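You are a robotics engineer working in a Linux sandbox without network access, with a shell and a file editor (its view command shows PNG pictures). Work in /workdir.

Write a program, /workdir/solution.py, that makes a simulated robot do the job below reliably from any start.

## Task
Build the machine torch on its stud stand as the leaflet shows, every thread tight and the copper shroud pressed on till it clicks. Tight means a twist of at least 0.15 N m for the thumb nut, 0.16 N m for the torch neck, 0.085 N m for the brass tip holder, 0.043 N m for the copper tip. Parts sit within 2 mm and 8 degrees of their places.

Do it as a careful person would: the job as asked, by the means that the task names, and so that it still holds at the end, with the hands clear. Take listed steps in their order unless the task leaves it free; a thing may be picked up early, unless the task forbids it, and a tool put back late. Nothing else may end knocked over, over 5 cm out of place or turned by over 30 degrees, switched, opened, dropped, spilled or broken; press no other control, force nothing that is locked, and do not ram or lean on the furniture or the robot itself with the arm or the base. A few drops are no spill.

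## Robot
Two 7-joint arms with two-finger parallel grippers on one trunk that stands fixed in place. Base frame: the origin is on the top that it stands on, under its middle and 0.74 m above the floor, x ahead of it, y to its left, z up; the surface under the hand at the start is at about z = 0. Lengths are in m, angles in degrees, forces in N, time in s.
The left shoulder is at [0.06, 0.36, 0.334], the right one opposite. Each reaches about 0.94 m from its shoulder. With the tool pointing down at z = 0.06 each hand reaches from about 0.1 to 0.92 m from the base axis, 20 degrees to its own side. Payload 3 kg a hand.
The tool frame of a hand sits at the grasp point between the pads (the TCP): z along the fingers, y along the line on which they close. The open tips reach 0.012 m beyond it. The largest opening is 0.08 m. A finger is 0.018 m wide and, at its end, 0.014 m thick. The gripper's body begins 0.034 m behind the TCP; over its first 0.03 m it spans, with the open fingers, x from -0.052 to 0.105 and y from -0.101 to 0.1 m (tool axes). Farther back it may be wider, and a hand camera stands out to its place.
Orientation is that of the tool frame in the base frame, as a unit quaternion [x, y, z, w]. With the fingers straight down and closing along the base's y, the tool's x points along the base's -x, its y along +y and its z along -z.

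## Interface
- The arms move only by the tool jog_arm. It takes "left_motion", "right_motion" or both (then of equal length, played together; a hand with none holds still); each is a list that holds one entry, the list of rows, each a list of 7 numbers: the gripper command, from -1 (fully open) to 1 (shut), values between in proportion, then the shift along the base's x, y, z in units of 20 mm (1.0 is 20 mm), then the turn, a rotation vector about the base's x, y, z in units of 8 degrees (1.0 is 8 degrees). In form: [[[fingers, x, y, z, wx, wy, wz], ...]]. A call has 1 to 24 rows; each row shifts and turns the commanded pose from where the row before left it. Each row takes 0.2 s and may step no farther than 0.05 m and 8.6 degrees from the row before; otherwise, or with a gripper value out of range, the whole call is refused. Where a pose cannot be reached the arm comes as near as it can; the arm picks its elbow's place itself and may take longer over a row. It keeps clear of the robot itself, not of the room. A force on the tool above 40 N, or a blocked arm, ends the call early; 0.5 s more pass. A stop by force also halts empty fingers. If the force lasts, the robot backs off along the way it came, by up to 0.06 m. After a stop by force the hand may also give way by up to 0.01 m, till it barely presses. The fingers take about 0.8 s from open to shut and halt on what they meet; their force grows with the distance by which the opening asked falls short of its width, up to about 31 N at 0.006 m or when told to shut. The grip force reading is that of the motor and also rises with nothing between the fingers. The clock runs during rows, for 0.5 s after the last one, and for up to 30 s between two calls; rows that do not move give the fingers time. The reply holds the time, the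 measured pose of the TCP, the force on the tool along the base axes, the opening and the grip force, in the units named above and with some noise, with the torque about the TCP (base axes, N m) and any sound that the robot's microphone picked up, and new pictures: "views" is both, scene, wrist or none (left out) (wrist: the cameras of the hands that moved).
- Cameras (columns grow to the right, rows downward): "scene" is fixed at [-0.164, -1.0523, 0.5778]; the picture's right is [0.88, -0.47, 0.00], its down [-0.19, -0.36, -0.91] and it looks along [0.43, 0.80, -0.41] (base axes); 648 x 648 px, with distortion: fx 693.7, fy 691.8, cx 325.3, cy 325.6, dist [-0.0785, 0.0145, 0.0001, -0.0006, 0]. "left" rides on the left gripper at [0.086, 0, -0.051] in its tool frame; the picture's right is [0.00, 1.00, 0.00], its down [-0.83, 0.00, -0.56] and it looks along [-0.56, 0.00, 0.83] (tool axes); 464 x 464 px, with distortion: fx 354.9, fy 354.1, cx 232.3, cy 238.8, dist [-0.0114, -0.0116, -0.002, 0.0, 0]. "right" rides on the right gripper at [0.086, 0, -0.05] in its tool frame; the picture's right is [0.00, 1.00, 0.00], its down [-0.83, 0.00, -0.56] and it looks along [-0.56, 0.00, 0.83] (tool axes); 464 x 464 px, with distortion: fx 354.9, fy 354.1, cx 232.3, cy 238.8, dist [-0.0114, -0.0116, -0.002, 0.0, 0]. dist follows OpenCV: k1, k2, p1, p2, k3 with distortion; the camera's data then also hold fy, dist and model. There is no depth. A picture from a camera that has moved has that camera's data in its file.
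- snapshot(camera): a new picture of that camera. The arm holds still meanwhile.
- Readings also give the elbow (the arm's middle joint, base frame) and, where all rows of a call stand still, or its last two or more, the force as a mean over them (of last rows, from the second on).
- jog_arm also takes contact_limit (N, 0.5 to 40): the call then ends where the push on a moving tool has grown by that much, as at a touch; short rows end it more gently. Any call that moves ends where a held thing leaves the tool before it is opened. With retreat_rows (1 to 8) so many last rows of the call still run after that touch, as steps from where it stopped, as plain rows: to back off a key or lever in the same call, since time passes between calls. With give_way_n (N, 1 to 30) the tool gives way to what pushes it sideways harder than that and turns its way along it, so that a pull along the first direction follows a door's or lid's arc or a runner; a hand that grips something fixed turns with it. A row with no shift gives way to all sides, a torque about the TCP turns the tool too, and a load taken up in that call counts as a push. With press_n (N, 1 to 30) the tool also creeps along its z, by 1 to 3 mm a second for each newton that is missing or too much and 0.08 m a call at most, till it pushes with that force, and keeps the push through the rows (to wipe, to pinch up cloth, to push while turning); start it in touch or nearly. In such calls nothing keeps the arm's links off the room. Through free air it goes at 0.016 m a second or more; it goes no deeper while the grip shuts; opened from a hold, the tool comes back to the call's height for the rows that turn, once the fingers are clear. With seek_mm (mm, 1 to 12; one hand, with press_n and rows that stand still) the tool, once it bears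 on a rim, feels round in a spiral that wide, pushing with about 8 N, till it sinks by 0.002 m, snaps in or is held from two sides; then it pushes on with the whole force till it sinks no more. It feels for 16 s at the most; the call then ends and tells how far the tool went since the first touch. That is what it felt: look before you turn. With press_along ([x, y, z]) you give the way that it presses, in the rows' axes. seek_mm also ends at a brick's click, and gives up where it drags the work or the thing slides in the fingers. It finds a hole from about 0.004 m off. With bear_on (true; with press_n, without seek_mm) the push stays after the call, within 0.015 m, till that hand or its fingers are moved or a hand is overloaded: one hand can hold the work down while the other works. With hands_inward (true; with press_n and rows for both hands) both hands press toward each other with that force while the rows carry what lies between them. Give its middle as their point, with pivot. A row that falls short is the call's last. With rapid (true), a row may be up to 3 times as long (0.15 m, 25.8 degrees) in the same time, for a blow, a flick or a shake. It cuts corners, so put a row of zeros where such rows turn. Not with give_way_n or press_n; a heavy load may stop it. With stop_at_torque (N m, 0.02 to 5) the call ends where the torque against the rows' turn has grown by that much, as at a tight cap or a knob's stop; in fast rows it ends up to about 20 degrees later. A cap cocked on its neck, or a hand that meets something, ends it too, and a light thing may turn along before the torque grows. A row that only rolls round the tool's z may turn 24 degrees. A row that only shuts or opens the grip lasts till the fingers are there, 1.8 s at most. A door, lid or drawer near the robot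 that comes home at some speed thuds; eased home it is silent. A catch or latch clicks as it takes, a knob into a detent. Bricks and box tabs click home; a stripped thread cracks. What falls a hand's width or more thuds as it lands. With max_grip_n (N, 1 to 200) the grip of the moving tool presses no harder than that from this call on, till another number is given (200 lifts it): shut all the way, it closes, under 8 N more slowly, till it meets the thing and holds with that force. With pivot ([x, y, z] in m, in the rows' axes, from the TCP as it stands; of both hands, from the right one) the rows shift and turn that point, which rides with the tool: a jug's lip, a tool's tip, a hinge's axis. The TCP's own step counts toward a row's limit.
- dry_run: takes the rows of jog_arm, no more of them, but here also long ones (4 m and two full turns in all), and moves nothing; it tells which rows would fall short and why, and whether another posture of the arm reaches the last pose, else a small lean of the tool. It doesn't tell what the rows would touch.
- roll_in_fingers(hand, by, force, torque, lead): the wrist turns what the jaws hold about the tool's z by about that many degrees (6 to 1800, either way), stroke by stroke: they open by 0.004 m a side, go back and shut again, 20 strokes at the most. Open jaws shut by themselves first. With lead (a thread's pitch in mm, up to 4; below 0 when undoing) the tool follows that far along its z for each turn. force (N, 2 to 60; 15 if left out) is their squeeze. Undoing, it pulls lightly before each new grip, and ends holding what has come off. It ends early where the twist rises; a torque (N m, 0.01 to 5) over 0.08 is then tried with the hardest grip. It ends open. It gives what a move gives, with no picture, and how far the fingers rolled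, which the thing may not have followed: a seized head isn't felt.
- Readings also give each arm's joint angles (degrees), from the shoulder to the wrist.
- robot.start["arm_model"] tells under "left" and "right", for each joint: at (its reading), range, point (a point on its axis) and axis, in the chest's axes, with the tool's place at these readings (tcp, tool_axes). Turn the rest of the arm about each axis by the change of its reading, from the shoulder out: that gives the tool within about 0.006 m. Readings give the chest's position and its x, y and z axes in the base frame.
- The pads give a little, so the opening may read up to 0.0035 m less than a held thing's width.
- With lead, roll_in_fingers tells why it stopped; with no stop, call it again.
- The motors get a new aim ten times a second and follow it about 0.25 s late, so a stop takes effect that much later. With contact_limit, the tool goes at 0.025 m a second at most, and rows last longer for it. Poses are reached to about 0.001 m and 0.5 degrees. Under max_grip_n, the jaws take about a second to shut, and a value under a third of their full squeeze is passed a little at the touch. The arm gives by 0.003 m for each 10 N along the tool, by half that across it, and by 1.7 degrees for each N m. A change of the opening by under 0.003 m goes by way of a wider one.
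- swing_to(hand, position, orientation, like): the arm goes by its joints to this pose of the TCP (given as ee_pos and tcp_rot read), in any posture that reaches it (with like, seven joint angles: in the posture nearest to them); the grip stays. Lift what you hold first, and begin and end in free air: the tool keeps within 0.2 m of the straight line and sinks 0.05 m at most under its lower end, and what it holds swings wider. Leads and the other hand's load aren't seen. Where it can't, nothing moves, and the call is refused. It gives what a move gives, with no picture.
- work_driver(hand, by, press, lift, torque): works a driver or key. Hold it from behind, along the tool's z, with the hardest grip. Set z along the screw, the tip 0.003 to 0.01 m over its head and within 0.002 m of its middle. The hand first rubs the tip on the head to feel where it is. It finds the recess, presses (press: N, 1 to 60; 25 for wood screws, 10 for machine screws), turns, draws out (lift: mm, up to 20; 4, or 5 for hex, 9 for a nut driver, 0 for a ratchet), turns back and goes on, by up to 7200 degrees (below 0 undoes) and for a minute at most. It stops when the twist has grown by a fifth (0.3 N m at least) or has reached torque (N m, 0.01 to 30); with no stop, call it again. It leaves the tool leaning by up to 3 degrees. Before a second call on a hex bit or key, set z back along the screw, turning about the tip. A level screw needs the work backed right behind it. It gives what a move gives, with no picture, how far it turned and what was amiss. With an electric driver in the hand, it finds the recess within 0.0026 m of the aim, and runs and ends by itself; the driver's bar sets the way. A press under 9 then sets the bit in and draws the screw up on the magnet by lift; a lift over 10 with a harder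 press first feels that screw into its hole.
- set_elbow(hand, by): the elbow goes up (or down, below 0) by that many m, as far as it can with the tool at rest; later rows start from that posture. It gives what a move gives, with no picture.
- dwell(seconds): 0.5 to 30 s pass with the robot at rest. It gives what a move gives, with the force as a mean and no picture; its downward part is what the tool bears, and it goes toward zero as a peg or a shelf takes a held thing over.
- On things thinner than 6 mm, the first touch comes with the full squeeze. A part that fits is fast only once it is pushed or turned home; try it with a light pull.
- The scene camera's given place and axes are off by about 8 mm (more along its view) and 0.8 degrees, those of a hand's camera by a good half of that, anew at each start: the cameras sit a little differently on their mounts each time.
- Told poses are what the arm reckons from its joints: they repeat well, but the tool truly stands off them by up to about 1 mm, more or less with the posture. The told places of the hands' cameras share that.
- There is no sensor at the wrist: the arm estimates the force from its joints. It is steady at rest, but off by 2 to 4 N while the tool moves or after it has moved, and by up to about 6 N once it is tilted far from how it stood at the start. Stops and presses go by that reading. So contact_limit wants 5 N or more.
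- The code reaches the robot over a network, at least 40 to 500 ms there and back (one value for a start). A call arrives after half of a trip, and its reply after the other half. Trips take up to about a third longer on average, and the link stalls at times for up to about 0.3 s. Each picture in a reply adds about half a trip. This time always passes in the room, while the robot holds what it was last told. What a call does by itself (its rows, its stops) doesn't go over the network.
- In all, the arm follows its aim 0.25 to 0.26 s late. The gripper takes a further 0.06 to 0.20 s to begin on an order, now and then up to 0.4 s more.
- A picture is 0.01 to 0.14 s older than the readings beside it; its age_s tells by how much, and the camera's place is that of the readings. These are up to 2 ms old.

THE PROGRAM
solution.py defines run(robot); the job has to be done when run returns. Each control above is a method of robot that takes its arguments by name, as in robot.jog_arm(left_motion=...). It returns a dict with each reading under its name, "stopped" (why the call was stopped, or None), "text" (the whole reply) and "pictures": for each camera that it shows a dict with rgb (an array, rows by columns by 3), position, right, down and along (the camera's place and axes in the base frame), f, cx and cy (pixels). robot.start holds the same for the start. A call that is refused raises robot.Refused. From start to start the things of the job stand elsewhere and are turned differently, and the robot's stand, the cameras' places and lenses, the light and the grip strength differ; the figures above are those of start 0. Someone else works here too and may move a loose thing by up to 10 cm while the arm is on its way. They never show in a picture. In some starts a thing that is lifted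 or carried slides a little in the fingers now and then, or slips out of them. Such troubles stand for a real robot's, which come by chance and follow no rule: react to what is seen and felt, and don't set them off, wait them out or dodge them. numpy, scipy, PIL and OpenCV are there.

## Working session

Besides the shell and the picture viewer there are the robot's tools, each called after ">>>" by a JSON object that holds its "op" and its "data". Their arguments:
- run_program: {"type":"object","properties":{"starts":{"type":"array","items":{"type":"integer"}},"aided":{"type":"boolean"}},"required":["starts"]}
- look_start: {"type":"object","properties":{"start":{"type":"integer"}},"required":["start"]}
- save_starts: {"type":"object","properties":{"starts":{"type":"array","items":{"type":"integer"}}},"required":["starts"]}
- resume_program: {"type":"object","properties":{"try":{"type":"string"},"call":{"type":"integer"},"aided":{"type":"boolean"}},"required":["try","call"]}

Start 0 reads:
time_s: 0.0
left_ee_pos: [0.5117, -0.0761, 0.3568]
left_tcp_rot: [0.0, 1.0, 0.0, 0.0]
left_wrist_force: [0.0, 0.0, 0.0]
left_moment: [0.0, 0.0, 0.0]
left_finger_gap: 0.0801
left_grasp_force: 0.1
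left_joint angles: [34.9, 13.3, 10.1, 97.7, -2.4, 69.3, 45.6]
left_elbow: [0.1759, 0.262, 0.6228]
right_ee_pos: [0.1924, -0.7584, 0.2847]
right_tcp_rot: [0.0, 1.0, 0.0, 0.0]
right_wrist_force: [0.0, 0.0, 0.0]
right_moment: [0.0, 0.0, 0.0]
right_finger_gap: 0.0801
right_grasp_force: 0.1
right_joint angles: [-72.5, -18.7, 0.9, 146.1, 0.3, 52.6, -71.9]
right_elbow: [0.054, -0.338, 0.66]
chest position: [-0.0, -0.0002, 0.334]
chest axes: [[1.0, 0.0004, 0.0], [-0.0004, 1.0, 0.0], [0.0, 0.0, 1.0]]
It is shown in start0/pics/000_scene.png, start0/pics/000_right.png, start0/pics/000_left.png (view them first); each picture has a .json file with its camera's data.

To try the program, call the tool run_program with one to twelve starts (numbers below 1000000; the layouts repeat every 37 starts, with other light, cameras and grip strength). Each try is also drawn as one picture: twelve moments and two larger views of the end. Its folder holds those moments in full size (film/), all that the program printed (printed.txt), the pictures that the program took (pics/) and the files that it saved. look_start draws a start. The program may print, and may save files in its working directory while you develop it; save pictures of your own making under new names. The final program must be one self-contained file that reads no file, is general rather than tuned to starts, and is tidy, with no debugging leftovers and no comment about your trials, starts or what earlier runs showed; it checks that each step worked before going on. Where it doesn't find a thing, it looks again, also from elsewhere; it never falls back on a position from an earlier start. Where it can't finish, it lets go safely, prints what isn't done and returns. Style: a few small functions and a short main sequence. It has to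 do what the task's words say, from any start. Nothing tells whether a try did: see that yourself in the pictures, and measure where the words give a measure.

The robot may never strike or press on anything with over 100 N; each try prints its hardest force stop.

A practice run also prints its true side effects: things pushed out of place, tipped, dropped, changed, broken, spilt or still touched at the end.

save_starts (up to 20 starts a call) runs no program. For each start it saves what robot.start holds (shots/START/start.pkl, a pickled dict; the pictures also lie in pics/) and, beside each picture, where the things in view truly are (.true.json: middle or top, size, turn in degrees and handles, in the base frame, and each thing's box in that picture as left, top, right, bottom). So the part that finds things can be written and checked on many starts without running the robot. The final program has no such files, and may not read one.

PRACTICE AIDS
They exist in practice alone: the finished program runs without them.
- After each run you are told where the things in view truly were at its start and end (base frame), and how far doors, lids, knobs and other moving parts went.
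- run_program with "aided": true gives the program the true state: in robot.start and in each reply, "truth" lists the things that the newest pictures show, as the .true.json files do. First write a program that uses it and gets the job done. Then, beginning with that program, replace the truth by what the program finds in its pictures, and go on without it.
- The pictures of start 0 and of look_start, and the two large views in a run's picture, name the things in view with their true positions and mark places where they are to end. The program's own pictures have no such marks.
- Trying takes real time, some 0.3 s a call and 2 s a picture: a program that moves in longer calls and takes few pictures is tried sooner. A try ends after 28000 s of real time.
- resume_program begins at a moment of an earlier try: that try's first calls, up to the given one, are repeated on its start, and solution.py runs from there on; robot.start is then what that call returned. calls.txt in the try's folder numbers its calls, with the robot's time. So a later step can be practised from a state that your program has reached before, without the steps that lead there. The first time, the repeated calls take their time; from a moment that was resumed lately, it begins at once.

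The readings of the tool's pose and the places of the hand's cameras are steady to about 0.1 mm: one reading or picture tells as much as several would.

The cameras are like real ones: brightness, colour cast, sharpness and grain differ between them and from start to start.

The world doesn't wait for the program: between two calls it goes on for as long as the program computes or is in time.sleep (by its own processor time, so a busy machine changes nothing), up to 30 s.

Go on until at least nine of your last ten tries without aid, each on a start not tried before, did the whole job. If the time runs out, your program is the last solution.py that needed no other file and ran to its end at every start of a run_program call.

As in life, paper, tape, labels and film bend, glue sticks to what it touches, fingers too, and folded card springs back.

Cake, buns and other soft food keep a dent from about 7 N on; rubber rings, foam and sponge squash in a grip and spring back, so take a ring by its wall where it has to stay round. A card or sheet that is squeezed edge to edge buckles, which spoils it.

```bash
cd /workdir; ls -laR . | head -50; for f in start0/pics/*.json; do echo $f; cat $f; echo; done; nproc; free -g; python3 -V; pip list 2>/dev/null
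```

```text
.:
total 16
drwxr-xr-x  4 agent agent 4096 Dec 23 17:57 .
drwxr-xr-x 22 root  root  4096 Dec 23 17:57 ..
drwxr-xr-x  2 agent agent 4096 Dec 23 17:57 pics
drwxr-xr-x  3 agent agent 4096 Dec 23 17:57 start0

./pics:
total 8
drwxr-xr-x 2 agent agent 4096 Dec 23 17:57 .
drwxr-xr-x 4 agent agent 4096 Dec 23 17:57 ..

./start0:
total 12
drwxr-xr-x 3 agent agent 4096 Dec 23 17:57 .
drwxr-xr-x 4 agent agent 4096 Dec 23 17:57 ..
drwxr-xr-x 2 agent agent 4096 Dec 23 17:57 pics

./start0/pics:
total 1160
drwxr-xr-x 2 agent agent   4096 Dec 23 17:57 .
drwxr-xr-x 3 agent agent   4096 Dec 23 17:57 ..
-rw-r--r-- 1 agent agent    271 Jan  1  1970 000_left.json
-rw-r--r-- 1 agent agent 295214 Jan  1  1970 000_left.png
-rw-r--r-- 1 agent agent    269 Jan  1  1970 000_right.json
-rw-r--r-- 1 agent agent 243880 Jan  1  1970 000_right.png
-rw-r--r-- 1 agent agent    278 Jan  1  1970 000_scene.json
-rw-r--r-- 1 agent agent 620591 Jan  1  1970 000_scene.png
start0/pics/000_left.json
{"position": [0.425, -0.0761, 0.4069], "right": [0.0001, 1.0, 0.0009], "down": [0.8277, -0.0006, 0.5612], "along": [0.5611, 0.0008, -0.8277], "f": 354.9, "cx": 232.3, "cy": 238.8, "fy": 354.1, "dist": [-0.0114, -0.0116, -0.002, 0.0, 0], "model": "radial", "age_s": 0.027}
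start0/pics/000_right.json
{"position": [0.1061, -0.7587, 0.3352], "right": [-0.0, 1.0, 0.0012], "down": [0.8273, -0.0006, 0.5618], "along": [0.5618, 0.001, -0.8273], "f": 354.9, "cx": 232.3, "cy": 238.8, "fy": 354.1, "dist": [-0.0114, -0.0116, -0.002, 0.0, 0], "model": "radial", "age_s": 0.052}
start0/pics/000_scene.json
{"position": [-0.164, -1.0523, 0.5778], "right": [0.8808, -0.4735, 0.0], "down": [-0.1945, -0.3618, -0.9118], "along": [0.4317, 0.8031, -0.4107], "f": 693.7, "cx": 325.3, "cy": 325.6, "fy": 691.8, "dist": [-0.0785, 0.0145, 0.0001, -0.0006, 0], "model": "radial", "age_s": 0.071}
2
               total        used        free      shared  buff/cache   available
Mem:               3           0           3           0           0           3
Swap:              0           0           0
Python 3.13.15
```

View /workdir/start0/pics/000_scene.png

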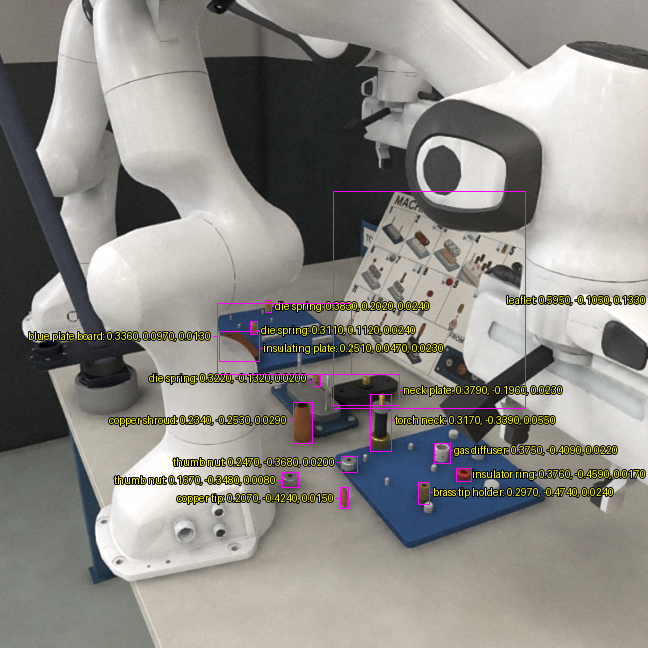

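View /workdir/start0/pics/000_right.png

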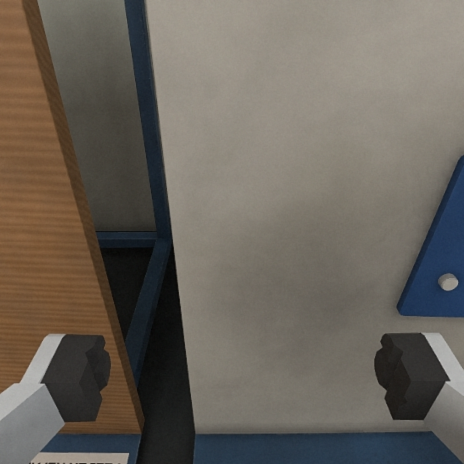

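View /workdir/start0/pics/000_left.png

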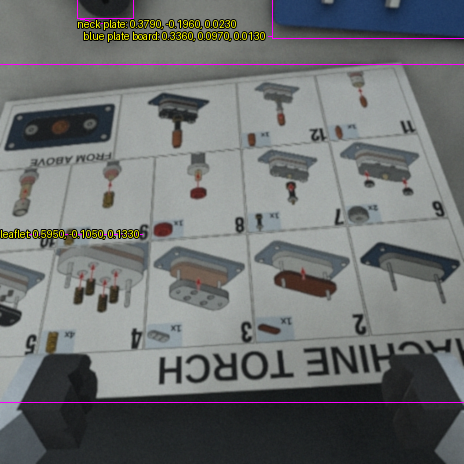

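>>> {"op": "save_starts", "data": {"starts": [0,1,2,3,4,5,6,7,8,9,10,11]}}

```text
shots/0: start.pkl, pics/000_scene.true.json, pics/000_right.true.json, pics/000_left.true.json
shots/1: start.pkl, pics/000_scene.true.json, pics/000_right.true.json, pics/000_left.true.json
shots/2: start.pkl, pics/000_scene.true.json, pics/000_right.true.json, pics/000_left.true.json
shots/3: start.pkl, pics/000_scene.true.json, pics/000_right.true.json, pics/000_left.true.json
shots/4: start.pkl, pics/000_scene.true.json, pics/000_right.true.json, pics/000_left.true.json
shots/5: start.pkl, pics/000_scene.true.json, pics/000_right.true.json, pics/000_left.true.json
shots/6: start.pkl, pics/000_scene.true.json, pics/000_right.true.json, pics/000_left.true.json
shots/7: start.pkl, pics/000_scene.true.json, pics/000_right.true.json, pics/000_left.true.json
shots/8: start.pkl, pics/000_scene.true.json, pics/000_right.true.json, pics/000_left.true.json
shots/9: start.pkl, pics/000_scene.true.json, pics/000_right.true.json, pics/000_left.true.json
shots/10: start.pkl, pics/000_scene.true.json, pics/000_right.true.json, pics/000_left.true.json
shots/11: start.pkl, pics/000_scene.true.json, pics/000_right.true.json, pics/000_left.true.json
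```

```bash
cd /workdir; python3 -c "
from PIL import Image
im=Image.open('start0/pics/000_left.png').rotate(180).resize((1392,1392),Image.LANCZOS); im.save('/tmp/l.png')"; python3 -c "
import numpy, scipy, cv2, PIL; print(numpy.__version__, scipy.__version__, cv2.__version__, PIL.__version__)"; python3 -c "import matplotlib" ; python3 -c "import sklearn"; python3 -c "import torch"; which gcc g++ cc
```

```text
2.3.5 1.16.1 4.12.0 12.3.0Traceback (most recent call last):
  File "<string>", line 1, in <module>
    import matplotlib
ModuleNotFoundError: No module named 'matplotlib'
Traceback (most recent call last):
  File "<string>", line 1, in <module>
    import sklearn
ModuleNotFoundError: No module named 'sklearn'
Traceback (most recent call last):
  File "<string>", line 1, in <module>
    import torch
ModuleNotFoundError: No module named 'torch'
which: no gcc in (/usr/local/sbin:/usr/local/bin:/usr/sbin:/usr/bin:/sbin:/bin)
which: no g++ in (/usr/local/sbin:/usr/local/bin:/usr/sbin:/usr/bin:/sbin:/bin)
which: no cc in (/usr/local/sbin:/usr/local/bin:/usr/sbin:/usr/bin:/sbin:/bin)
```

View /tmp/l.png

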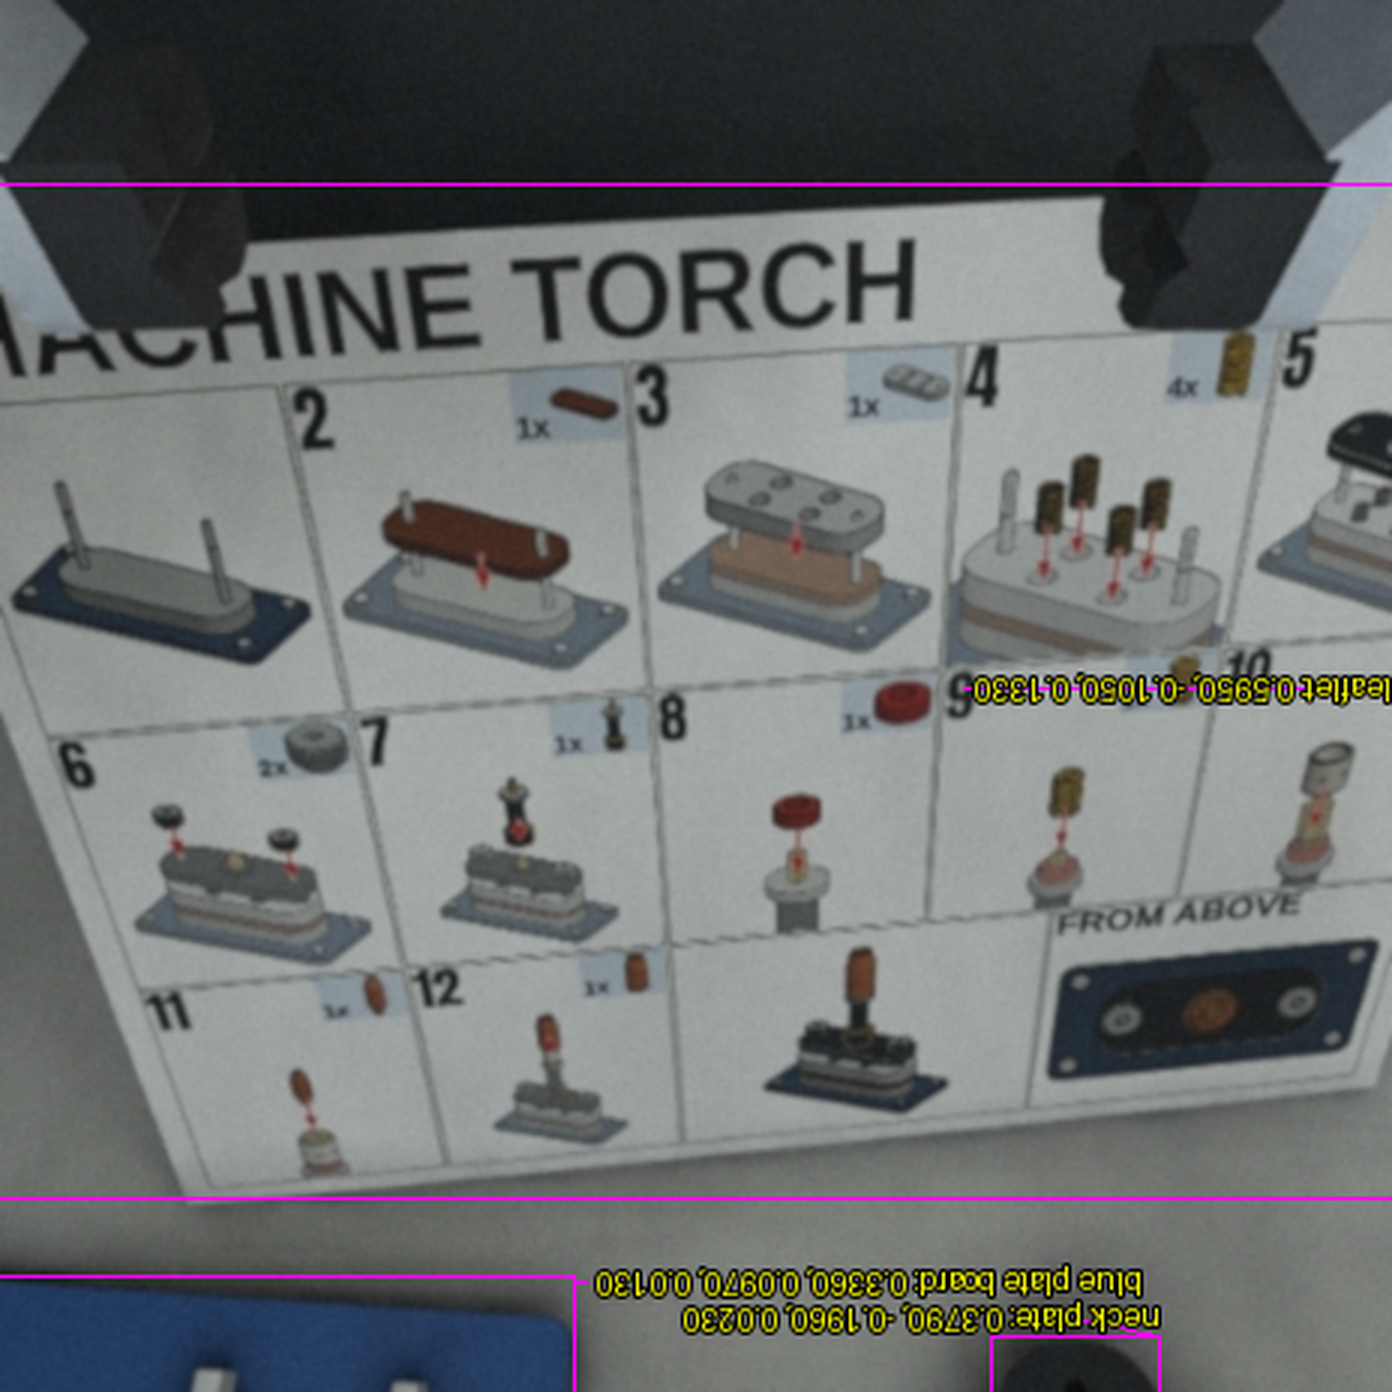

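```bash
cd /workdir; ls shots/0 shots/0/pics; cat shots/0/pics/000_scene.true.json; python3 -c "
import pickle
d=pickle.load(open('shots/0/start.pkl','rb'))
for k,v in d.items():
    if k!='pictures': print(k, v)
print(d['pictures']['left'].keys())
"
```

```text
shots/0:
pics
start.pkl

shots/0/pics:
000_left.json
000_left.png
000_left.true.json
000_right.json
000_right.png
000_right.true.json
000_scene.json
000_scene.png
000_scene.true.json
{"time_s": 0.0, "things": [{"name": "insulating plate", "centre": [0.251, 0.047, 0.023], "size": [0.122, 0.05, 0.008], "yaw": -93.0, "tilt": 0, "foot_top_z": [0.019, 0.027], "box": [219, 331, 259, 361]}, {"name": "die spring", "centre": [0.322, -0.132, 0.02], "size": [0.012, 0.012, 0.024], "yaw": -14.0, "tilt": 0, "foot_top_z": [0.008, 0.032], "box": [313, 374, 320, 386]}, {"name": "die spring", "centre": [0.383, 0.202, 0.024], "size": [0.012, 0.012, 0.024], "yaw": 79.0, "tilt": 0, "foot_top_z": [0.012, 0.036], "box": [265, 300, 271, 312]}, {"name": "die spring", "centre": [0.311, 0.112, 0.024], "size": [0.012, 0.012, 0.024], "yaw": -133.0, "tilt": 0, "foot_top_z": [0.012, 0.036], "box": [250, 321, 257, 334]}, {"name": "neck plate", "centre": [0.379, -0.196, 0.023], "size": [0.122, 0.05, 0.038], "yaw": 5.0, "tilt": 4, "foot_top_z": [-0.001, 0.047], "box": [331, 374, 399, 405]}, {"name": "insulator ring", "centre": [0.376, -0.459, 0.017], "size": [0.02, 0.02, 0.009], "yaw": 168.0, "tilt": 0, "foot_top_z": [0.012, 0.021], "box": [456, 468, 471, 481]}, {"name": "gas diffuser", "centre": [0.375, -0.409, 0.022], "size": [0.021, 0.021, 0.02], "yaw": 121.0, "tilt": 0, "foot_top_z": [0.012, 0.032], "box": [434, 443, 450, 463]}, {"name": "thumb nut", "centre": [0.247, -0.368, 0.02], "size": [0.022, 0.022, 0.015], "yaw": 139.0, "tilt": 0, "foot_top_z":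 [0.012, 0.027], "box": [341, 456, 357, 472]}, {"name": "thumb nut", "centre": [0.167, -0.348, 0.008], "size": [0.022, 0.022, 0.015], "yaw": -74.0, "tilt": 0, "foot_top_z": [0.0, 0.015], "box": [282, 472, 298, 487]}, {"name": "torch neck", "centre": [0.317, -0.339, 0.055], "size": [0.029, 0.029, 0.085], "yaw": -141.0, "tilt": 0, "foot_top_z": [0.012, 0.097], "box": [370, 394, 391, 451]}, {"name": "brass tip holder", "centre": [0.297, -0.474, 0.024], "size": [0.014, 0.014, 0.024], "yaw": 15.0, "tilt": 0, "foot_top_z": [0.012, 0.036], "box": [418, 482, 429, 504]}, {"name": "copper tip", "centre": [0.207, -0.424, 0.015], "size": [0.01, 0.01, 0.029], "yaw": -42.0, "tilt": 0, "foot_top_z": [0.0, 0.029], "box": [340, 487, 348, 508]}, {"name": "copper shroud", "centre": [0.234, -0.253, 0.029], "size": [0.027, 0.027, 0.058], "yaw": 169.0, "tilt": 0, "foot_top_z": [0.0, 0.058], "box": [293, 402, 312, 443]}, {"name": "leaflet", "centre": [0.595, -0.105, 0.133], "size": [0.42, 0.193, 0.265], "yaw": -85.0, "tilt": 0, "foot_top_z": [0.0, 0.265], "box": [333, 191, 525, 408]}, {"name": "blue plate board", "centre": [0.336, 0.097, 0.013], "size": [0.262, 0.235, 0.025], "yaw": -93.0, "tilt": 0, "foot_top_z": [0.0, 0.025], "box": [217, 303, 351, 374]}]}stopped None
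text time_s: 0.0
left_ee_pos: [0.5117, -0.0761, 0.3568]
left_tcp_rot: [0.0, 1.0, 0.0, 0.0]
left_wrist_force: [0.0, 0.0, 0.0]
left_moment: [0.0, 0.0, 0.0]
left_finger_gap: 0.0801
left_grasp_force: 0.1
left_joint angles: [34.9, 13.3, 10.1, 97.7, -2.4, 69.3, 45.6]
left_elbow: [0.1759, 0.262, 0.6228]
right_ee_pos: [0.1924, -0.7584, 0.2847]
right_tcp_rot: [0.0, 1.0, 0.0, 0.0]
right_wrist_force: [0.0, 0.0, 0.0]
right_moment: [0.0, 0.0, 0.0]
right_finger_gap: 0.0801
right_grasp_force: 0.1
right_joint angles: [-72.5, -18.7, 0.9, 146.1, 0.3, 52.6, -71.9]
right_elbow: [0.054, -0.338, 0.66]
chest position: [-0.0, -0.0002, 0.334]
chest axes: [[1.0, 0.0004, 0.0], [-0.0004, 1.0, 0.0], [0.0, 0.0, 1.0]]
time_s 0.0
left_ee_pos [0.5117, -0.0761, 0.3568]
left_tcp_rot [0.0, 1.0, 0.0, 0.0]
left_wrist_force [0.0, 0.0, 0.0]
left_moment [0.0, 0.0, 0.0]
left_finger_gap 0.0801
left_grasp_force 0.1
left_joint angles [34.9, 13.3, 10.1, 97.7, -2.4, 69.3, 45.6]
left_elbow [0.1759, 0.262, 0.6228]
right_ee_pos [0.1924, -0.7584, 0.2847]
right_tcp_rot [0.0, 1.0, 0.0, 0.0]
right_wrist_force [0.0, 0.0, 0.0]
right_moment [0.0, 0.0, 0.0]
right_finger_gap 0.0801
right_grasp_force 0.1
right_joint angles [-72.5, -18.7, 0.9, 146.1, 0.3, 52.6, -71.9]
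right_elbow [0.054, -0.338, 0.66]
chest position [-0.0, -0.0002, 0.334]
chest axes [[1.0, 0.0004, 0.0], [-0.0004, 1.0, 0.0], [0.0, 0.0, 1.0]]
arm_model {'left': {'at': [34.87, 13.25, 10.13, 97.74, -2.45, 69.26, 45.61], 'range': [[-164.0, 164.0], [-99.0, 99.0], [-164.0, 164.0], [6.0, 174.0], [-164.0, 164.0], [-33.0, 179.0], [-209.0, 119.0]], 'point': [[0.06, 0.36, 0.0], [0.06, 0.36, 0.0], [0.1194, 0.3186, 0.3076], [0.176, 0.2615, 0.289], [0.4501, -0.0135, 0.2298], [0.4501, -0.0135, 0.2298], [0.5116, -0.0764, 0.1228]], 'axis': [[0.0, 0.0, -1.0], [0.5717, 0.8205, 0.0], [-0.1881, 0.1311, -0.9734], [0.7033, 0.7098, -0.0403], [-0.654, 0.6682, 0.3547], [0.7145, 0.6996, -0.0004], [0.0008, -0.0002, 1.0]], 'slides': [False, False, False, False, False, False, False], 'tcp': [0.5115, -0.0763, 0.0228], 'tool_axes': [[-1.0, 0.0, 0.0008], [0.0, 1.0, 0.0002], [-0.0008, 0.0002, -1.0]]}, 'right': {'at': [-72.51, -18.7, 0.86, 146.15, 0.34, 52.57, -71.9], 'range': [[-164.0, 164.0], [-99.0, 99.0], [-164.0, 164.0], [6.0, 174.0], [-164.0, 164.0], [-33.0, 179.0], [-209.0, 119.0]], 'point': [[0.06, -0.36, 0.0], [0.06, -0.36, 0.0], [0.0296, -0.2634, 0.2994], [0.0542, -0.3375, 0.3258], [0.165, -0.6748, 0.1578], [0.165, -0.6748, 0.1578], [0.1923, -0.7584, 0.0508]], 'axis': [[0.0, 0.0, 1.0], [0.9538, 0.3005, 0.0], [-0.0964, 0.3058, 0.9472], [0.9494, 0.3141, -0.0048], [0.2466, -0.7546, -0.6081], [0.9505, 0.3106, -0.0001], [-0.0002, 0.0004, -1.0]], 'slides': [False, False, False, False, False, False, False], 'tcp': [0.1923, -0.7584, -0.0492], 'tool_axes': [[-1.0, 0.0001, 0.0002], [0.0001, 1.0, 0.0004], [-0.0002, 0.0004, -1.0]]}}
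dict_keys(['position', 'right', 'down', 'along', 'f', 'cx', 'cy', 'fy', 'dist', 'model', 'age_s', 'rgb'])
```

```bash
cd /workdir; cat > /tmp/m.py <<'E'
import json,pickle,glob,sys
from PIL import Image
S=list(range(12))
for cam,sz in (('scene',648),('left',464),('right',464)):
    for k in range(0,12,6):
        W=Image.new('RGB',(sz*3,sz*2))
        for i,s in enumerate(S[k:k+6]):
            d=pickle.load(open(f'shots/{s}/start.pkl','rb'))
            W.paste(Image.fromarray(d['pictures'][cam]['rgb']),(i%3*sz,i//3*sz))
        W.save(f'/tmp/{cam}{k}.png')
for s in S:
    d=pickle.load(open(f'shots/{s}/start.pkl','rb'))
    print('==',s,d['left_ee_pos'],d['right_ee_pos'],d['chest position'],d['pictures']['scene']['position'])
    seen=set()
    for cam in ('scene','left','right'):
        for t in json.load(open(f'shots/{s}/pics/000_{cam}.true.json'))['things']:
            k=(t['name'],tuple(t['centre']))
            if k in seen: continue
            seen.add(k); print('  ',{a:b for a,b in t.items() if a!='box'})
E
python3 /tmp/m.py | sed "s/'//g" | head -150
```

```text
== 0 [0.5117, -0.0761, 0.3568] [0.1924, -0.7584, 0.2847] [-0.0, -0.0002, 0.334] [-0.164  -1.0523  0.5778]
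   {name: insulating plate, centre: [0.251, 0.047, 0.023], size: [0.122, 0.05, 0.008], yaw: -93.0, tilt: 0, foot_top_z: [0.019, 0.027]}
   {name: die spring, centre: [0.322, -0.132, 0.02], size: [0.012, 0.012, 0.024], yaw: -14.0, tilt: 0, foot_top_z: [0.008, 0.032]}
   {name: die spring, centre: [0.383, 0.202, 0.024], size: [0.012, 0.012, 0.024], yaw: 79.0, tilt: 0, foot_top_z: [0.012, 0.036]}
   {name: die spring, centre: [0.311, 0.112, 0.024], size: [0.012, 0.012, 0.024], yaw: -133.0, tilt: 0, foot_top_z: [0.012, 0.036]}
   {name: neck plate, centre: [0.379, -0.196, 0.023], size: [0.122, 0.05, 0.038], yaw: 5.0, tilt: 4, foot_top_z: [-0.001, 0.047]}
   {name: insulator ring, centre: [0.376, -0.459, 0.017], size: [0.02, 0.02, 0.009], yaw: 168.0, tilt: 0, foot_top_z: [0.012, 0.021]}
   {name: gas diffuser, centre: [0.375, -0.409, 0.022], size: [0.021, 0.021, 0.02], yaw: 121.0, tilt: 0, foot_top_z: [0.012, 0.032]}
   {name: thumb nut, centre: [0.247, -0.368, 0.02], size: [0.022, 0.022, 0.015], yaw: 139.0, tilt: 0, foot_top_z: [0.012, 0.027]}
   {name: thumb nut, centre: [0.167, -0.348, 0.008], size: [0.022, 0.022, 0.015], yaw: -74.0, tilt: 0, foot_top_z: [0.0, 0.015]}
   {name: torch neck, centre: [0.317, -0.339, 0.055], size: [0.029, 0.029, 0.085], yaw: -141.0, tilt: 0, foot_top_z: [0.012, 0.097]}
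   {name: brass tip holder, centre: [0.297, -0.474, 0.024], size: [0.014, 0.014, 0.024], yaw: 15.0, tilt: 0, foot_top_z: [0.012, 0.036]}
   {name: copper tip, centre: [0.207, -0.424, 0.015], size: [0.01, 0.01, 0.029], yaw: -42.0, tilt: 0, foot_top_z: [0.0, 0.029]}
   {name: copper shroud, centre: [0.234, -0.253, 0.029], size: [0.027, 0.027, 0.058], yaw: 169.0, tilt: 0, foot_top_z: [0.0, 0.058]}
   {name: leaflet, centre: [0.595, -0.105, 0.133], size: [0.42, 0.193, 0.265], yaw: -85.0, tilt: 0, foot_top_z: [0.0, 0.265]}
   {name: blue plate board, centre: [0.336, 0.097, 0.013], size: [0.262, 0.235, 0.025], yaw: -93.0, tilt: 0, foot_top_z: [0.0, 0.025]}
== 1 [0.4568, 0.4922, 0.3731] [0.6066, 0.0329, 0.3675] [0.0001, -0.0, 0.3341] [0.0791 0.1999 1.1014]
   {name: insulating plate, centre: [0.26, 0.315, 0.023], size: [0.122, 0.05, 0.008], yaw: -90.0, tilt: 0, foot_top_z: [0.019, 0.027]}
   {name: spring housing, centre: [0.405, 0.216, 0.017], size: [0.122, 0.05, 0.016], yaw: 95.0, tilt: 8, foot_top_z: [0.0, 0.034]}
   {name: die spring, centre: [0.178, 0.385, 0.012], size: [0.012, 0.012, 0.024], yaw: -13.0, tilt: 0, foot_top_z: [0.0, 0.024]}
   {name: die spring, centre: [0.29, 0.448, 0.024], size: [0.012, 0.012, 0.024], yaw: 131.0, tilt: 0, foot_top_z: [0.012, 0.036]}
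   {name: die spring, centre: [0.24, 0.225, 0.012], size: [0.012, 0.012, 0.024], yaw: -36.0, tilt: 0, foot_top_z: [0.0, 0.024]}
   {name: die spring, centre: [0.234, 0.403, 0.024], size: [0.012, 0.012, 0.024], yaw: -129.0, tilt: 0, foot_top_z: [0.012, 0.036]}
   {name: neck plate, centre: [0.307, 0.556, 0.019], size: [0.122, 0.05, 0.038], yaw: -162.0, tilt: 0, foot_top_z: [0.0, 0.038]}
   {name: insulator ring, centre: [0.14, 0.155, 0.005], size: [0.02, 0.02, 0.009], yaw: 168.0, tilt: 0, foot_top_z: [0.0, 0.009]}
   {name: gas diffuser, centre: [0.119, -0.104, 0.01], size: [0.021, 0.021, 0.02], yaw: 84.0, tilt: 90, foot_top_z: [-0.001, 0.022]}
   {name: thumb nut, centre: [0.444, -0.216, 0.008], size: [0.022, 0.022, 0.015], yaw: -176.0, tilt: 0, foot_top_z: [0.0, 0.015]}
   {name: thumb nut, centre: [0.191, -0.173, 0.02], size: [0.022, 0.022, 0.015], yaw: 116.0, tilt: 0, foot_top_z: [0.012, 0.027]}
   {name: torch neck, centre: [0.334, -0.039, 0.043], size: [0.029, 0.029, 0.085], yaw: 6.0, tilt: 0, foot_top_z: [0.0, 0.085]}
   {name: brass tip holder, centre: [0.257, -0.173, 0.024], size: [0.014, 0.014, 0.024], yaw: -139.0, tilt: 0, foot_top_z: [0.012, 0.036]}
   {name: copper tip, centre: [0.365, -0.133, 0.005], size: [0.01, 0.01, 0.029], yaw: -102.0, tilt: 90, foot_top_z: [-0.001, 0.011]}
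   {name: copper shroud, centre: [0.098, -0.221, 0.029], size: [0.027, 0.027, 0.058], yaw: 8.0, tilt: 0, foot_top_z: [0.0, 0.058]}
   {name: leaflet, centre: [0.605, 0.034, 0.133], size: [0.42, 0.193, 0.265], yaw: -97.0, tilt: 0, foot_top_z: [0.0, 0.265]}
== 2 [0.5839, 0.0742, 0.3379] [0.5552, -0.3797, 0.3786] [-0.0001, 0.0, 0.3341] [-0.005   0.0844  1.0234]
   {name: insulating plate, centre: [0.237, 0.12, 0.023], size: [0.122, 0.05, 0.008], yaw: -94.0, tilt: 0, foot_top_z: [0.019, 0.027]}
   {name: spring housing, centre: [0.322, 0.031, 0.019], size: [0.122, 0.05, 0.016], yaw: 83.0, tilt: 10, foot_top_z: [0.0, 0.038]}
   {name: die spring, centre: [0.235, 0.215, 0.024], size: [0.012, 0.012, 0.024], yaw: -21.0, tilt: 0, foot_top_z: [0.012, 0.036]}
   {name: die spring, centre: [0.171, 0.091, 0.012], size: [0.012, 0.012, 0.024], yaw: 69.0, tilt: 0, foot_top_z: [0.0, 0.024]}
   {name: die spring, centre: [0.199, -0.034, 0.012], size: [0.012, 0.012, 0.024], yaw: 64.0, tilt: 0, foot_top_z: [0.0, 0.024]}
   {name: die spring, centre: [0.419, 0.128, 0.024], size: [0.012, 0.012, 0.024], yaw: -98.0, tilt: 0, foot_top_z: [0.012, 0.036]}
   {name: neck plate, centre: [0.456, 0.224, 0.026], size: [0.122, 0.05, 0.038], yaw: -30.0, tilt: 7, foot_top_z: [-0.001, 0.052]}
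   {name: insulator ring, centre: [0.479, -0.416, 0.005], size: [0.02, 0.02, 0.009], yaw: -9.0, tilt: 0, foot_top_z: [0.0, 0.009]}
   {name: gas diffuser, centre: [0.295, -0.202, 0.018], size: [0.021, 0.021, 0.02], yaw: -21.0, tilt: 0, foot_top_z: [0.008, 0.028]}
   {name: thumb nut, centre: [0.376, -0.475, 0.008], size: [0.022, 0.022, 0.015], yaw: -153.0, tilt: 0, foot_top_z: [0.0, 0.015]}
   {name: thumb nut, centre: [0.313, -0.437, 0.02], size: [0.022, 0.022, 0.015], yaw: 95.0, tilt: 0, foot_top_z: [0.012, 0.027]}
   {name: torch neck, centre: [0.321, -0.395, 0.055], size: [0.029, 0.029, 0.085], yaw: -77.0, tilt: 0, foot_top_z: [0.012, 0.097]}
   {name: brass tip holder, centre: [0.296, -0.344, 0.024], size: [0.014, 0.014, 0.024], yaw: -64.0, tilt: 0, foot_top_z: [0.012, 0.036]}
   {name: copper tip, centre: [0.365, -0.137, 0.015], size: [0.01, 0.01, 0.029], yaw: -106.0, tilt: 0, foot_top_z: [0.0, 0.029]}
   {name: copper shroud, centre: [0.177, -0.324, 0.029], size: [0.027, 0.027, 0.058], yaw: -128.0, tilt: 0, foot_top_z: [0.0, 0.058]}
   {name: leaflet, centre: [0.629, -0.126, 0.133], size: [0.42, 0.193, 0.265], yaw: -99.0, tilt: 0, foot_top_z: [0.0, 0.265]}
== 3 [0.4496, 0.4494, 0.3183] [0.5246, 0.0347, 0.3289] [-0.0, 0.0001, 0.3339] [0.028  0.0524 1.0382]
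   {name: insulating plate, centre: [0.26, 0.215, 0.023], size: [0.122, 0.05, 0.008], yaw: -90.0, tilt: 0, foot_top_z: [0.019, 0.027]}
   {name: spring housing, centre: [0.368, 0.061, 0.012], size: [0.122, 0.05, 0.016], yaw: 66.0, tilt: 6, foot_top_z: [-0.001, 0.025]}
   {name: die spring, centre: [0.453, 0.046, 0.012], size: [0.012, 0.012, 0.024], yaw: 142.0, tilt: 0, foot_top_z: [0.0, 0.024]}
   {name: die spring, centre: [0.489, 0.275, 0.012], size: [0.012, 0.012, 0.024], yaw: -103.0, tilt: 0, foot_top_z: [0.0, 0.024]}
   {name: die spring, centre: [0.37, 0.295, 0.024], size: [0.012, 0.012, 0.024], yaw: 87.0, tilt: 0, foot_top_z: [0.012, 0.036]}
   {name: die spring, centre: [0.205, 0.243, 0.012], size: [0.012, 0.012, 0.024], yaw: 80.0, tilt: 0, foot_top_z: [0.0, 0.024]}
   {name: neck plate, centre: [0.423, 0.354, 0.031], size: [0.122, 0.05, 0.038], yaw: -99.0, tilt: 0, foot_top_z: [0.012, 0.05]}
   {name: insulator ring, centre: [0.466, -0.014, 0.005], size: [0.02, 0.02, 0.009], yaw: 42.0, tilt: 0, foot_top_z: [0.0, 0.009]}
   {name: gas diffuser, centre: [0.313, -0.137, 0.022], size: [0.021, 0.021, 0.02], yaw: -76.0, tilt: 0, foot_top_z: [0.012, 0.032]}
   {name: thumb nut, centre: [0.244, 0.107, 0.01], size: [0.022, 0.022, 0.015], yaw: 66.0, tilt: 43, foot_top_z: [-0.005, 0.026]}
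   {name: thumb nut, centre: [0.379, -0.217, 0.02], size: [0.022, 0.022, 0.015], yaw: -106.0, tilt: 0, foot_top_z: [0.012, 0.027]}
   {name: torch neck, centre: [0.183, -0.165, 0.043], size: [0.029, 0.029, 0.085], yaw: -121.0, tilt: 0, foot_top_z: [0.0, 0.085]}
   {name: brass tip holder, centre: [0.171, -0.229, 0.012], size: [0.014, 0.014, 0.024], yaw: 107.0, tilt: 0, foot_top_z: [0.0, 0.024]}
   {name: copper tip, centre: [0.405, -0.283, 0.027], size: [0.01, 0.01, 0.029], yaw: -38.0, tilt: 0, foot_top_z: [0.012, 0.041]}
   {name: copper shroud, centre: [0.316, -0.091, 0.041], size: [0.027, 0.027, 0.058], yaw: 4.0, tilt: 0, foot_top_z: [0.012, 0.07]}
   {name: leaflet, centre: [0.619, -0.053, 0.133], size: [0.42, 0.193, 0.265], yaw: -89.0, tilt: 0, foot_top_z: [0.0, 0.265]}
== 4 [0.529, -0.0627, 0.3129] [0.4171, -0.4812, 0.3087] [-0.0001, 0.0002, 0.3339] [-0.0433  0.071   1.0572]
   {name: insulating plate, centre: [0.26, 0.065, 0.023], size: [0.122, 0.05, 0.008], yaw: -90.0, tilt: 0, foot_top_z: [0.019, 0.027]}
   {name: spring housing, centre: [0.326, 0.277, 0.014], size: [0.122, 0.05, 0.016], yaw: -7.0, tilt: 12, foot_top_z: [0.0, 0.029]}
   {name: die spring, centre: [0.213, 0.18, 0.012], size: [0.012, 0.012, 0.024], yaw: 62.0, tilt: 0, foot_top_z: [0.0, 0.024]}
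   {name: die spring, centre: [0.244, -0.028, 0.006], size: [0.012, 0.012, 0.024], yaw: 36.0, tilt: 90, foot_top_z: [-0.002, 0.013]}
   {name: die spring, centre: [0.475, 0.123, 0.012], size: [0.012, 0.012, 0.024], yaw: -7.0, tilt: 0, foot_top_z: [0.0, 0.024]}
   {name: die spring, centre: [0.432, 0.169, 0.024], size: [0.012, 0.012, 0.024], yaw: 6.0, tilt: 0, foot_top_z: [0.012, 0.036]}
   {name: neck plate, centre: [0.162, -0.074, 0.019], size: [0.122, 0.05, 0.038], yaw: -162.0, tilt: 0, foot_top_z: [0.0, 0.038]}
   {name: insulator ring, centre: [0.39, -0.131, 0.005], size: [0.02, 0.02, 0.009], yaw: -25.0, tilt: 0, foot_top_z: [0.0, 0.009]}
   {name: gas diffuser, centre: [0.465, -0.298, 0.01], size: [0.021, 0.021, 0.02], yaw: 132.0, tilt: 0, foot_top_z: [0.0, 0.02]}
   {name: thumb nut, centre: [0.241, -0.493, 0.008], size: [0.022, 0.022, 0.015], yaw: -116.0, tilt: 0, foot_top_z: [0.0, 0.015]}
   {name: thumb nut, centre: [0.184, -0.347, 0.008], size: [0.022, 0.022, 0.015], yaw: -134.0, tilt: 0, foot_top_z: [0.0, 0.015]}
   {name: torch neck, centre: [0.42, -0.473, 0.043], size: [0.029, 0.029, 0.085], yaw: 135.0, tilt: 0, foot_top_z: [0.0, 0.085]}
   {name: brass tip holder, centre: [0.443, -0.261, 0.024], size: [0.014, 0.014, 0.024], yaw: -88.0, tilt: 0, foot_top_z: [0.012, 0.036]}
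   {name: copper tip, centre: [0.252, -0.268, 0.027], size: [0.01, 0.01, 0.029], yaw: 83.0, tilt: 0, foot_top_z: [0.012, 0.041]}
   {name: copper shroud, centre: [0.367, -0.479, 0.029], size: [0.027, 0.027, 0.058], yaw: 55.0, tilt: 0, foot_top_z: [0.0, 0.058]}
   {name: leaflet, centre: [0.618, -0.136, 0.133], size: [0.42, 0.193, 0.265], yaw: -85.0, tilt: 0, foot_top_z: [0.0, 0.265]}
== 5 [0.4433, 0.4133, 0.3569] [0.62, -0.0271, 0.2764] [-0.0001, -0.0, 0.334] [0.0306 0.1125 1.0747]
   {name: insulating plate, centre: [0.26, 0.215, 0.023], size: [0.122, 0.05, 0.008], yaw: -90.0, tilt: 0, foot_top_z: [0.019, 0.027]}
   {name: spring housing, centre: [0.361, 0.415, 0.019], size: [0.122, 0.05, 0.016], yaw: -108.0, tilt: 12, foot_top_z: [-0.002, 0.04]}
   {name: die spring, centre: [0.404, 0.101, 0.012], size: [0.012, 0.012, 0.024], yaw: -10.0, tilt: 0, foot_top_z: [0.0, 0.024]}
   {name: die spring, centre: [0.168, 0.192, 0.012], size: [0.012, 0.012, 0.024], yaw: 48.0, tilt: 0, foot_top_z: [0.0, 0.024]}
   {name: die spring, centre: [0.201, 0.175, 0.012], size: [0.012, 0.012, 0.024], yaw: 58.0, tilt: 0, foot_top_z: [0.0, 0.024]}
   {name: die spring, centre: [0.266, 0.324, 0.024], size: [0.012, 0.012, 0.024], yaw: -102.0, tilt: 0, foot_top_z: [0.012, 0.036]}
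   {name: neck plate, centre: [0.407, 0.177, 0.032], size: [0.122, 0.05, 0.038], yaw: -153.0, tilt: 2, foot_top_z: [0.011, 0.052]}
   {name: insulator ring, centre: [0.353, -0.292, 0.017], size: [0.02, 0.02, 0.009], yaw: 76.0, tilt: 0, foot_top_z: [0.012, 0.021]}
   {name: gas diffuser, centre: [0.209, 0.073, 0.01], size: [0.021, 0.021, 0.02], yaw: -85.0, tilt: 0, foot_top_z: [0.0, 0.02]}
   {name: thumb nut, centre: [0.353, 0.067, 0.008], size: [0.022, 0.022, 0.015], yaw: -121.0, tilt: 0, foot_top_z: [0.0, 0.015]}
   {name: thumb nut, centre: [0.463, -0.05, 0.008], size: [0.022, 0.022, 0.015], yaw: 121.0, tilt: 0, foot_top_z: [0.0, 0.015]}
   {name: torch neck, centre: [0.319, -0.049, 0.028], size: [0.029, 0.029, 0.085], yaw: -168.0, tilt: 70, foot_top_z: [-0.003, 0.059]}
   {name: brass tip holder, centre: [0.215, -0.194, 0.024], size: [0.014, 0.014, 0.024], yaw: 18.0, tilt: 0, foot_top_z: [0.012, 0.036]}
   {name: copper tip, centre: [0.342, -0.211, 0.017], size: [0.01, 0.01, 0.029], yaw: 70.0, tilt: 90, foot_top_z: [0.011, 0.023]}
   {name: copper shroud, centre: [0.456, -0.29, 0.029], size: [0.027, 0.027, 0.058], yaw: -50.0, tilt: 0, foot_top_z: [0.0, 0.058]}
   {name: leaflet, centre: [0.62, 0.034, 0.133], size: [0.42, 0.193, 0.265], yaw: -87.0, tilt: 0, foot_top_z: [0.0, 0.265]}
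== 6 [0.6097, 0.3256, 0.2731] [0.5123, -0.1749, 0.3408] [-0.0001, 0.0, 0.3341] [0.1617 0.8459 0.362 ]
   {name: insulating plate, centre: [0.266, 0.084, 0.023], size: [0.122, 0.05, 0.008], yaw: -81.0, tilt: 0, foot_top_z: [0.019, 0.027]}
   {name: spring housing, centre: [0.39, 0.01, 0.017], size: [0.122, 0.05, 0.016], yaw: -153.0, tilt: 13, foot_top_z: [-0.001, 0.035]}
   {name: die spring, centre: [0.302, 0.231, 0.024], size: [0.012, 0.012, 0.024], yaw: -143.0, tilt: 0, foot_top_z: [0.012, 0.036]}
   {name: die spring, centre: [0.431, 0.321, 0.012], size: [0.012, 0.012, 0.024], yaw: 12.0, tilt: 0, foot_top_z: [0.0, 0.024]}
   {name: die spring, centre: [0.253, 0.224, 0.024], size: [0.012, 0.012, 0.024], yaw: -103.0, tilt: 0, foot_top_z: [0.012, 0.036]}
   {name: die spring, centre: [0.249, 0.315, 0.012], size: [0.012, 0.012, 0.024], yaw: -107.0, tilt: 0, foot_top_z: [0.0, 0.024]}
   {name: neck plate, centre: [0.434, 0.204, 0.032], size: [0.122, 0.05, 0.038], yaw: 89.0, tilt: 1, foot_top_z: [0.012, 0.051]}
   {name: insulator ring, centre: [0.252, -0.265, 0.017], size: [0.02, 0.02, 0.009], yaw: -178.0, tilt: 0, foot_top_z: [0.012, 0.021]}
   {name: gas diffuser, centre: [0.367, -0.322, 0.022], size: [0.021, 0.021, 0.02], yaw: 33.0, tilt: 0, foot_top_z: [0.012, 0.032]}
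   {name: thumb nut, centre: [0.424, -0.136, 0.008], size: [0.022, 0.022, 0.015], yaw: -50.0, tilt: 0, foot_top_z: [0.0, 0.015]}
   {name: thumb nut, centre: [0.31, -0.44, 0.008], size: [0.022, 0.022, 0.015], yaw: 92.0, tilt: 0, foot_top_z: [0.0, 0.015]}
   {name: torch neck, centre: [0.165, -0.227, 0.043], size: [0.029, 0.029, 0.085], yaw: 177.0, tilt: 0, foot_top_z: [0.0, 0.085]}
   {name: brass tip holder, centre: [0.24, -0.312, 0.024], size: [0.014, 0.014, 0.024], yaw: 10.0, tilt: 0, foot_top_z: [0.012, 0.036]}
   {name: copper tip, centre: [0.373, -0.425, 0.015], size: [0.01, 0.01, 0.029], yaw: -33.0, tilt: 0, foot_top_z: [0.0, 0.029]}
   {name: copper shroud, centre: [0.374, -0.129, 0.013], size: [0.027, 0.027, 0.058], yaw: -92.0, tilt: 90, foot_top_z: [-0.003, 0.03]}
   {name: leaflet, centre: [0.619, -0.021, 0.133], size: [0.42, 0.193, 0.265], yaw: -94.0, tilt: 0, foot_top_z: [0.0, 0.265]}
== 7 [0.4533, 0.3284, 0.3043] [0.6095, -0.0946, 0.2858] [-0.0, -0.0001, 0.334] [-0.1881  0.0205  1.3839]
   {name: insulating plate, centre: [0.26, 0.215, 0.023], size: [0.122, 0.05, 0.008], yaw: -90.0, tilt: 0, foot_top_z: [0.019, 0.027]}
   {name: spring housing, centre: [0.419, 0.08, 0.008], size: [0.122, 0.05, 0.016], yaw: 45.0, tilt: 0, foot_top_z: [0.0, 0.016]}
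   {name: die spring, centre: [0.267, 0.436, 0.012], size: [0.012, 0.012, 0.024], yaw: 75.0, tilt: 0, foot_top_z: [0.0, 0.024]}
   {name: die spring, centre: [0.329, 0.258, 0.024], size: [0.012, 0.012, 0.024], yaw: 171.0, tilt: 0, foot_top_z: [0.012, 0.036]}
   {name: die spring, centre: [0.178, 0.273, 0.012], size: [0.012, 0.012, 0.024], yaw: -160.0, tilt: 0, foot_top_z: [0.0, 0.024]}
   {name: die spring, centre: [0.504, 0.296, 0.012], size: [0.012, 0.012, 0.024], yaw: -32.0, tilt: 0, foot_top_z: [0.0, 0.024]}
   {name: neck plate, centre: [0.285, 0.352, 0.031], size: [0.122, 0.05, 0.038], yaw: -161.0, tilt: 0, foot_top_z: [0.012, 0.05]}
   {name: insulator ring, centre: [0.411, -0.036, 0.005], size: [0.02, 0.02, 0.009], yaw: 132.0, tilt: 0, foot_top_z: [0.0, 0.009]}
   {name: gas diffuser, centre: [0.205, -0.015, 0.01], size: [0.021, 0.021, 0.02], yaw: 18.0, tilt: 0, foot_top_z: [0.0, 0.02]}
   {name: thumb nut, centre: [0.177, -0.263, 0.008], size: [0.022, 0.022, 0.015], yaw: 137.0, tilt: 0, foot_top_z: [0.0, 0.015]}
   {name: thumb nut, centre: [0.203, -0.321, 0.008], size: [0.022, 0.022, 0.015], yaw: -54.0, tilt: 0, foot_top_z: [0.0, 0.015]}
   {name: torch neck, centre: [0.231, -0.127, 0.055], size: [0.029, 0.029, 0.085], yaw: 89.0, tilt: 0, foot_top_z: [0.012, 0.097]}
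   {name: brass tip holder, centre: [0.28, -0.205, 0.024], size: [0.014, 0.014, 0.024], yaw: 177.0, tilt: 0, foot_top_z: [0.012, 0.036]}
   {name: copper tip, centre: [0.447, -0.003, 0.015], size: [0.01, 0.01, 0.029], yaw: 10.0, tilt: 0, foot_top_z: [0.0, 0.029]}
   {name: copper shroud, centre: [0.219, 0.061, 0.014], size: [0.027, 0.027, 0.058], yaw: 91.0, tilt: 90, foot_top_z: [-0.005, 0.032]}
   {name: leaflet, centre: [0.616, -0.075, 0.133], size: [0.42, 0.193, 0.265], yaw: -86.0, tilt: 0, foot_top_z: [0.0, 0.265]}
== 8 [0.6028, 0.3361, 0.3017] [0.551, -0.2158, 0.3273] [0.0, 0.0001, 0.334] [ 0.0847 -0.8462  0.7165]
   {name: insulating plate, centre: [0.26, 0.115, 0.023], size: [0.122, 0.05, 0.008], yaw: -90.0, tilt: 0, foot_top_z: [0.019, 0.027]}
   {name: spring housing, centre: [0.358, -0.064, 0.012], size: [0.122, 0.05, 0.016], yaw: 84.0, tilt: 8, foot_top_z: [0.0, 0.024]}
   {name: die spring, centre: [0.21, 0.063, 0.012], size: [0.012, 0.012, 0.024], yaw: -167.0, tilt: 0, foot_top_z: [0.0, 0.024]}
   {name: die spring, centre: [0.181, 0.212, 0.012], size: [0.012, 0.012, 0.024], yaw: -131.0, tilt: 0, foot_top_z: [0.0, 0.024]}
   {name: die spring, centre: [0.382, 0.316, 0.012], size: [0.012, 0.012, 0.024], yaw: 13.0, tilt: 0, foot_top_z: [0.0, 0.024]}
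   {name: die spring, centre: [0.498, 0.195, 0.012], size: [0.012, 0.012, 0.024], yaw: -102.0, tilt: 0, foot_top_z: [0.0, 0.024]}
   {name: neck plate, centre: [0.238, 0.317, 0.019], size: [0.122, 0.05, 0.038], yaw: 16.0, tilt: 0, foot_top_z: [0.0, 0.038]}
   {name: insulator ring, centre: [0.225, -0.021, 0.005], size: [0.02, 0.02, 0.009], yaw: 86.0, tilt: 0, foot_top_z: [0.0, 0.009]}
   {name: gas diffuser, centre: [0.298, -0.42, 0.01], size: [0.021, 0.021, 0.02], yaw: 10.0, tilt: 90, foot_top_z: [-0.003, 0.023]}
   {name: thumb nut, centre: [0.38, -0.23, 0.02], size: [0.022, 0.022, 0.015], yaw: 35.0, tilt: 0, foot_top_z: [0.012, 0.027]}
   {name: thumb nut, centre: [0.302, -0.184, 0.011], size: [0.022, 0.022, 0.015], yaw: 177.0, tilt: 90, foot_top_z: [0.0, 0.022]}
   {name: torch neck, centre: [0.377, -0.45, 0.043], size: [0.029, 0.029, 0.085], yaw: -85.0, tilt: 0, foot_top_z: [0.0, 0.085]}
   {name: brass tip holder, centre: [0.176, -0.248, 0.012], size: [0.014, 0.014, 0.024], yaw: -102.0, tilt: 0, foot_top_z: [0.0, 0.024]}
   {name: copper tip, centre: [0.242, -0.151, 0.015], size: [0.01, 0.01, 0.029], yaw: 63.0, tilt: 0, foot_top_z: [0.0, 0.029]}
```

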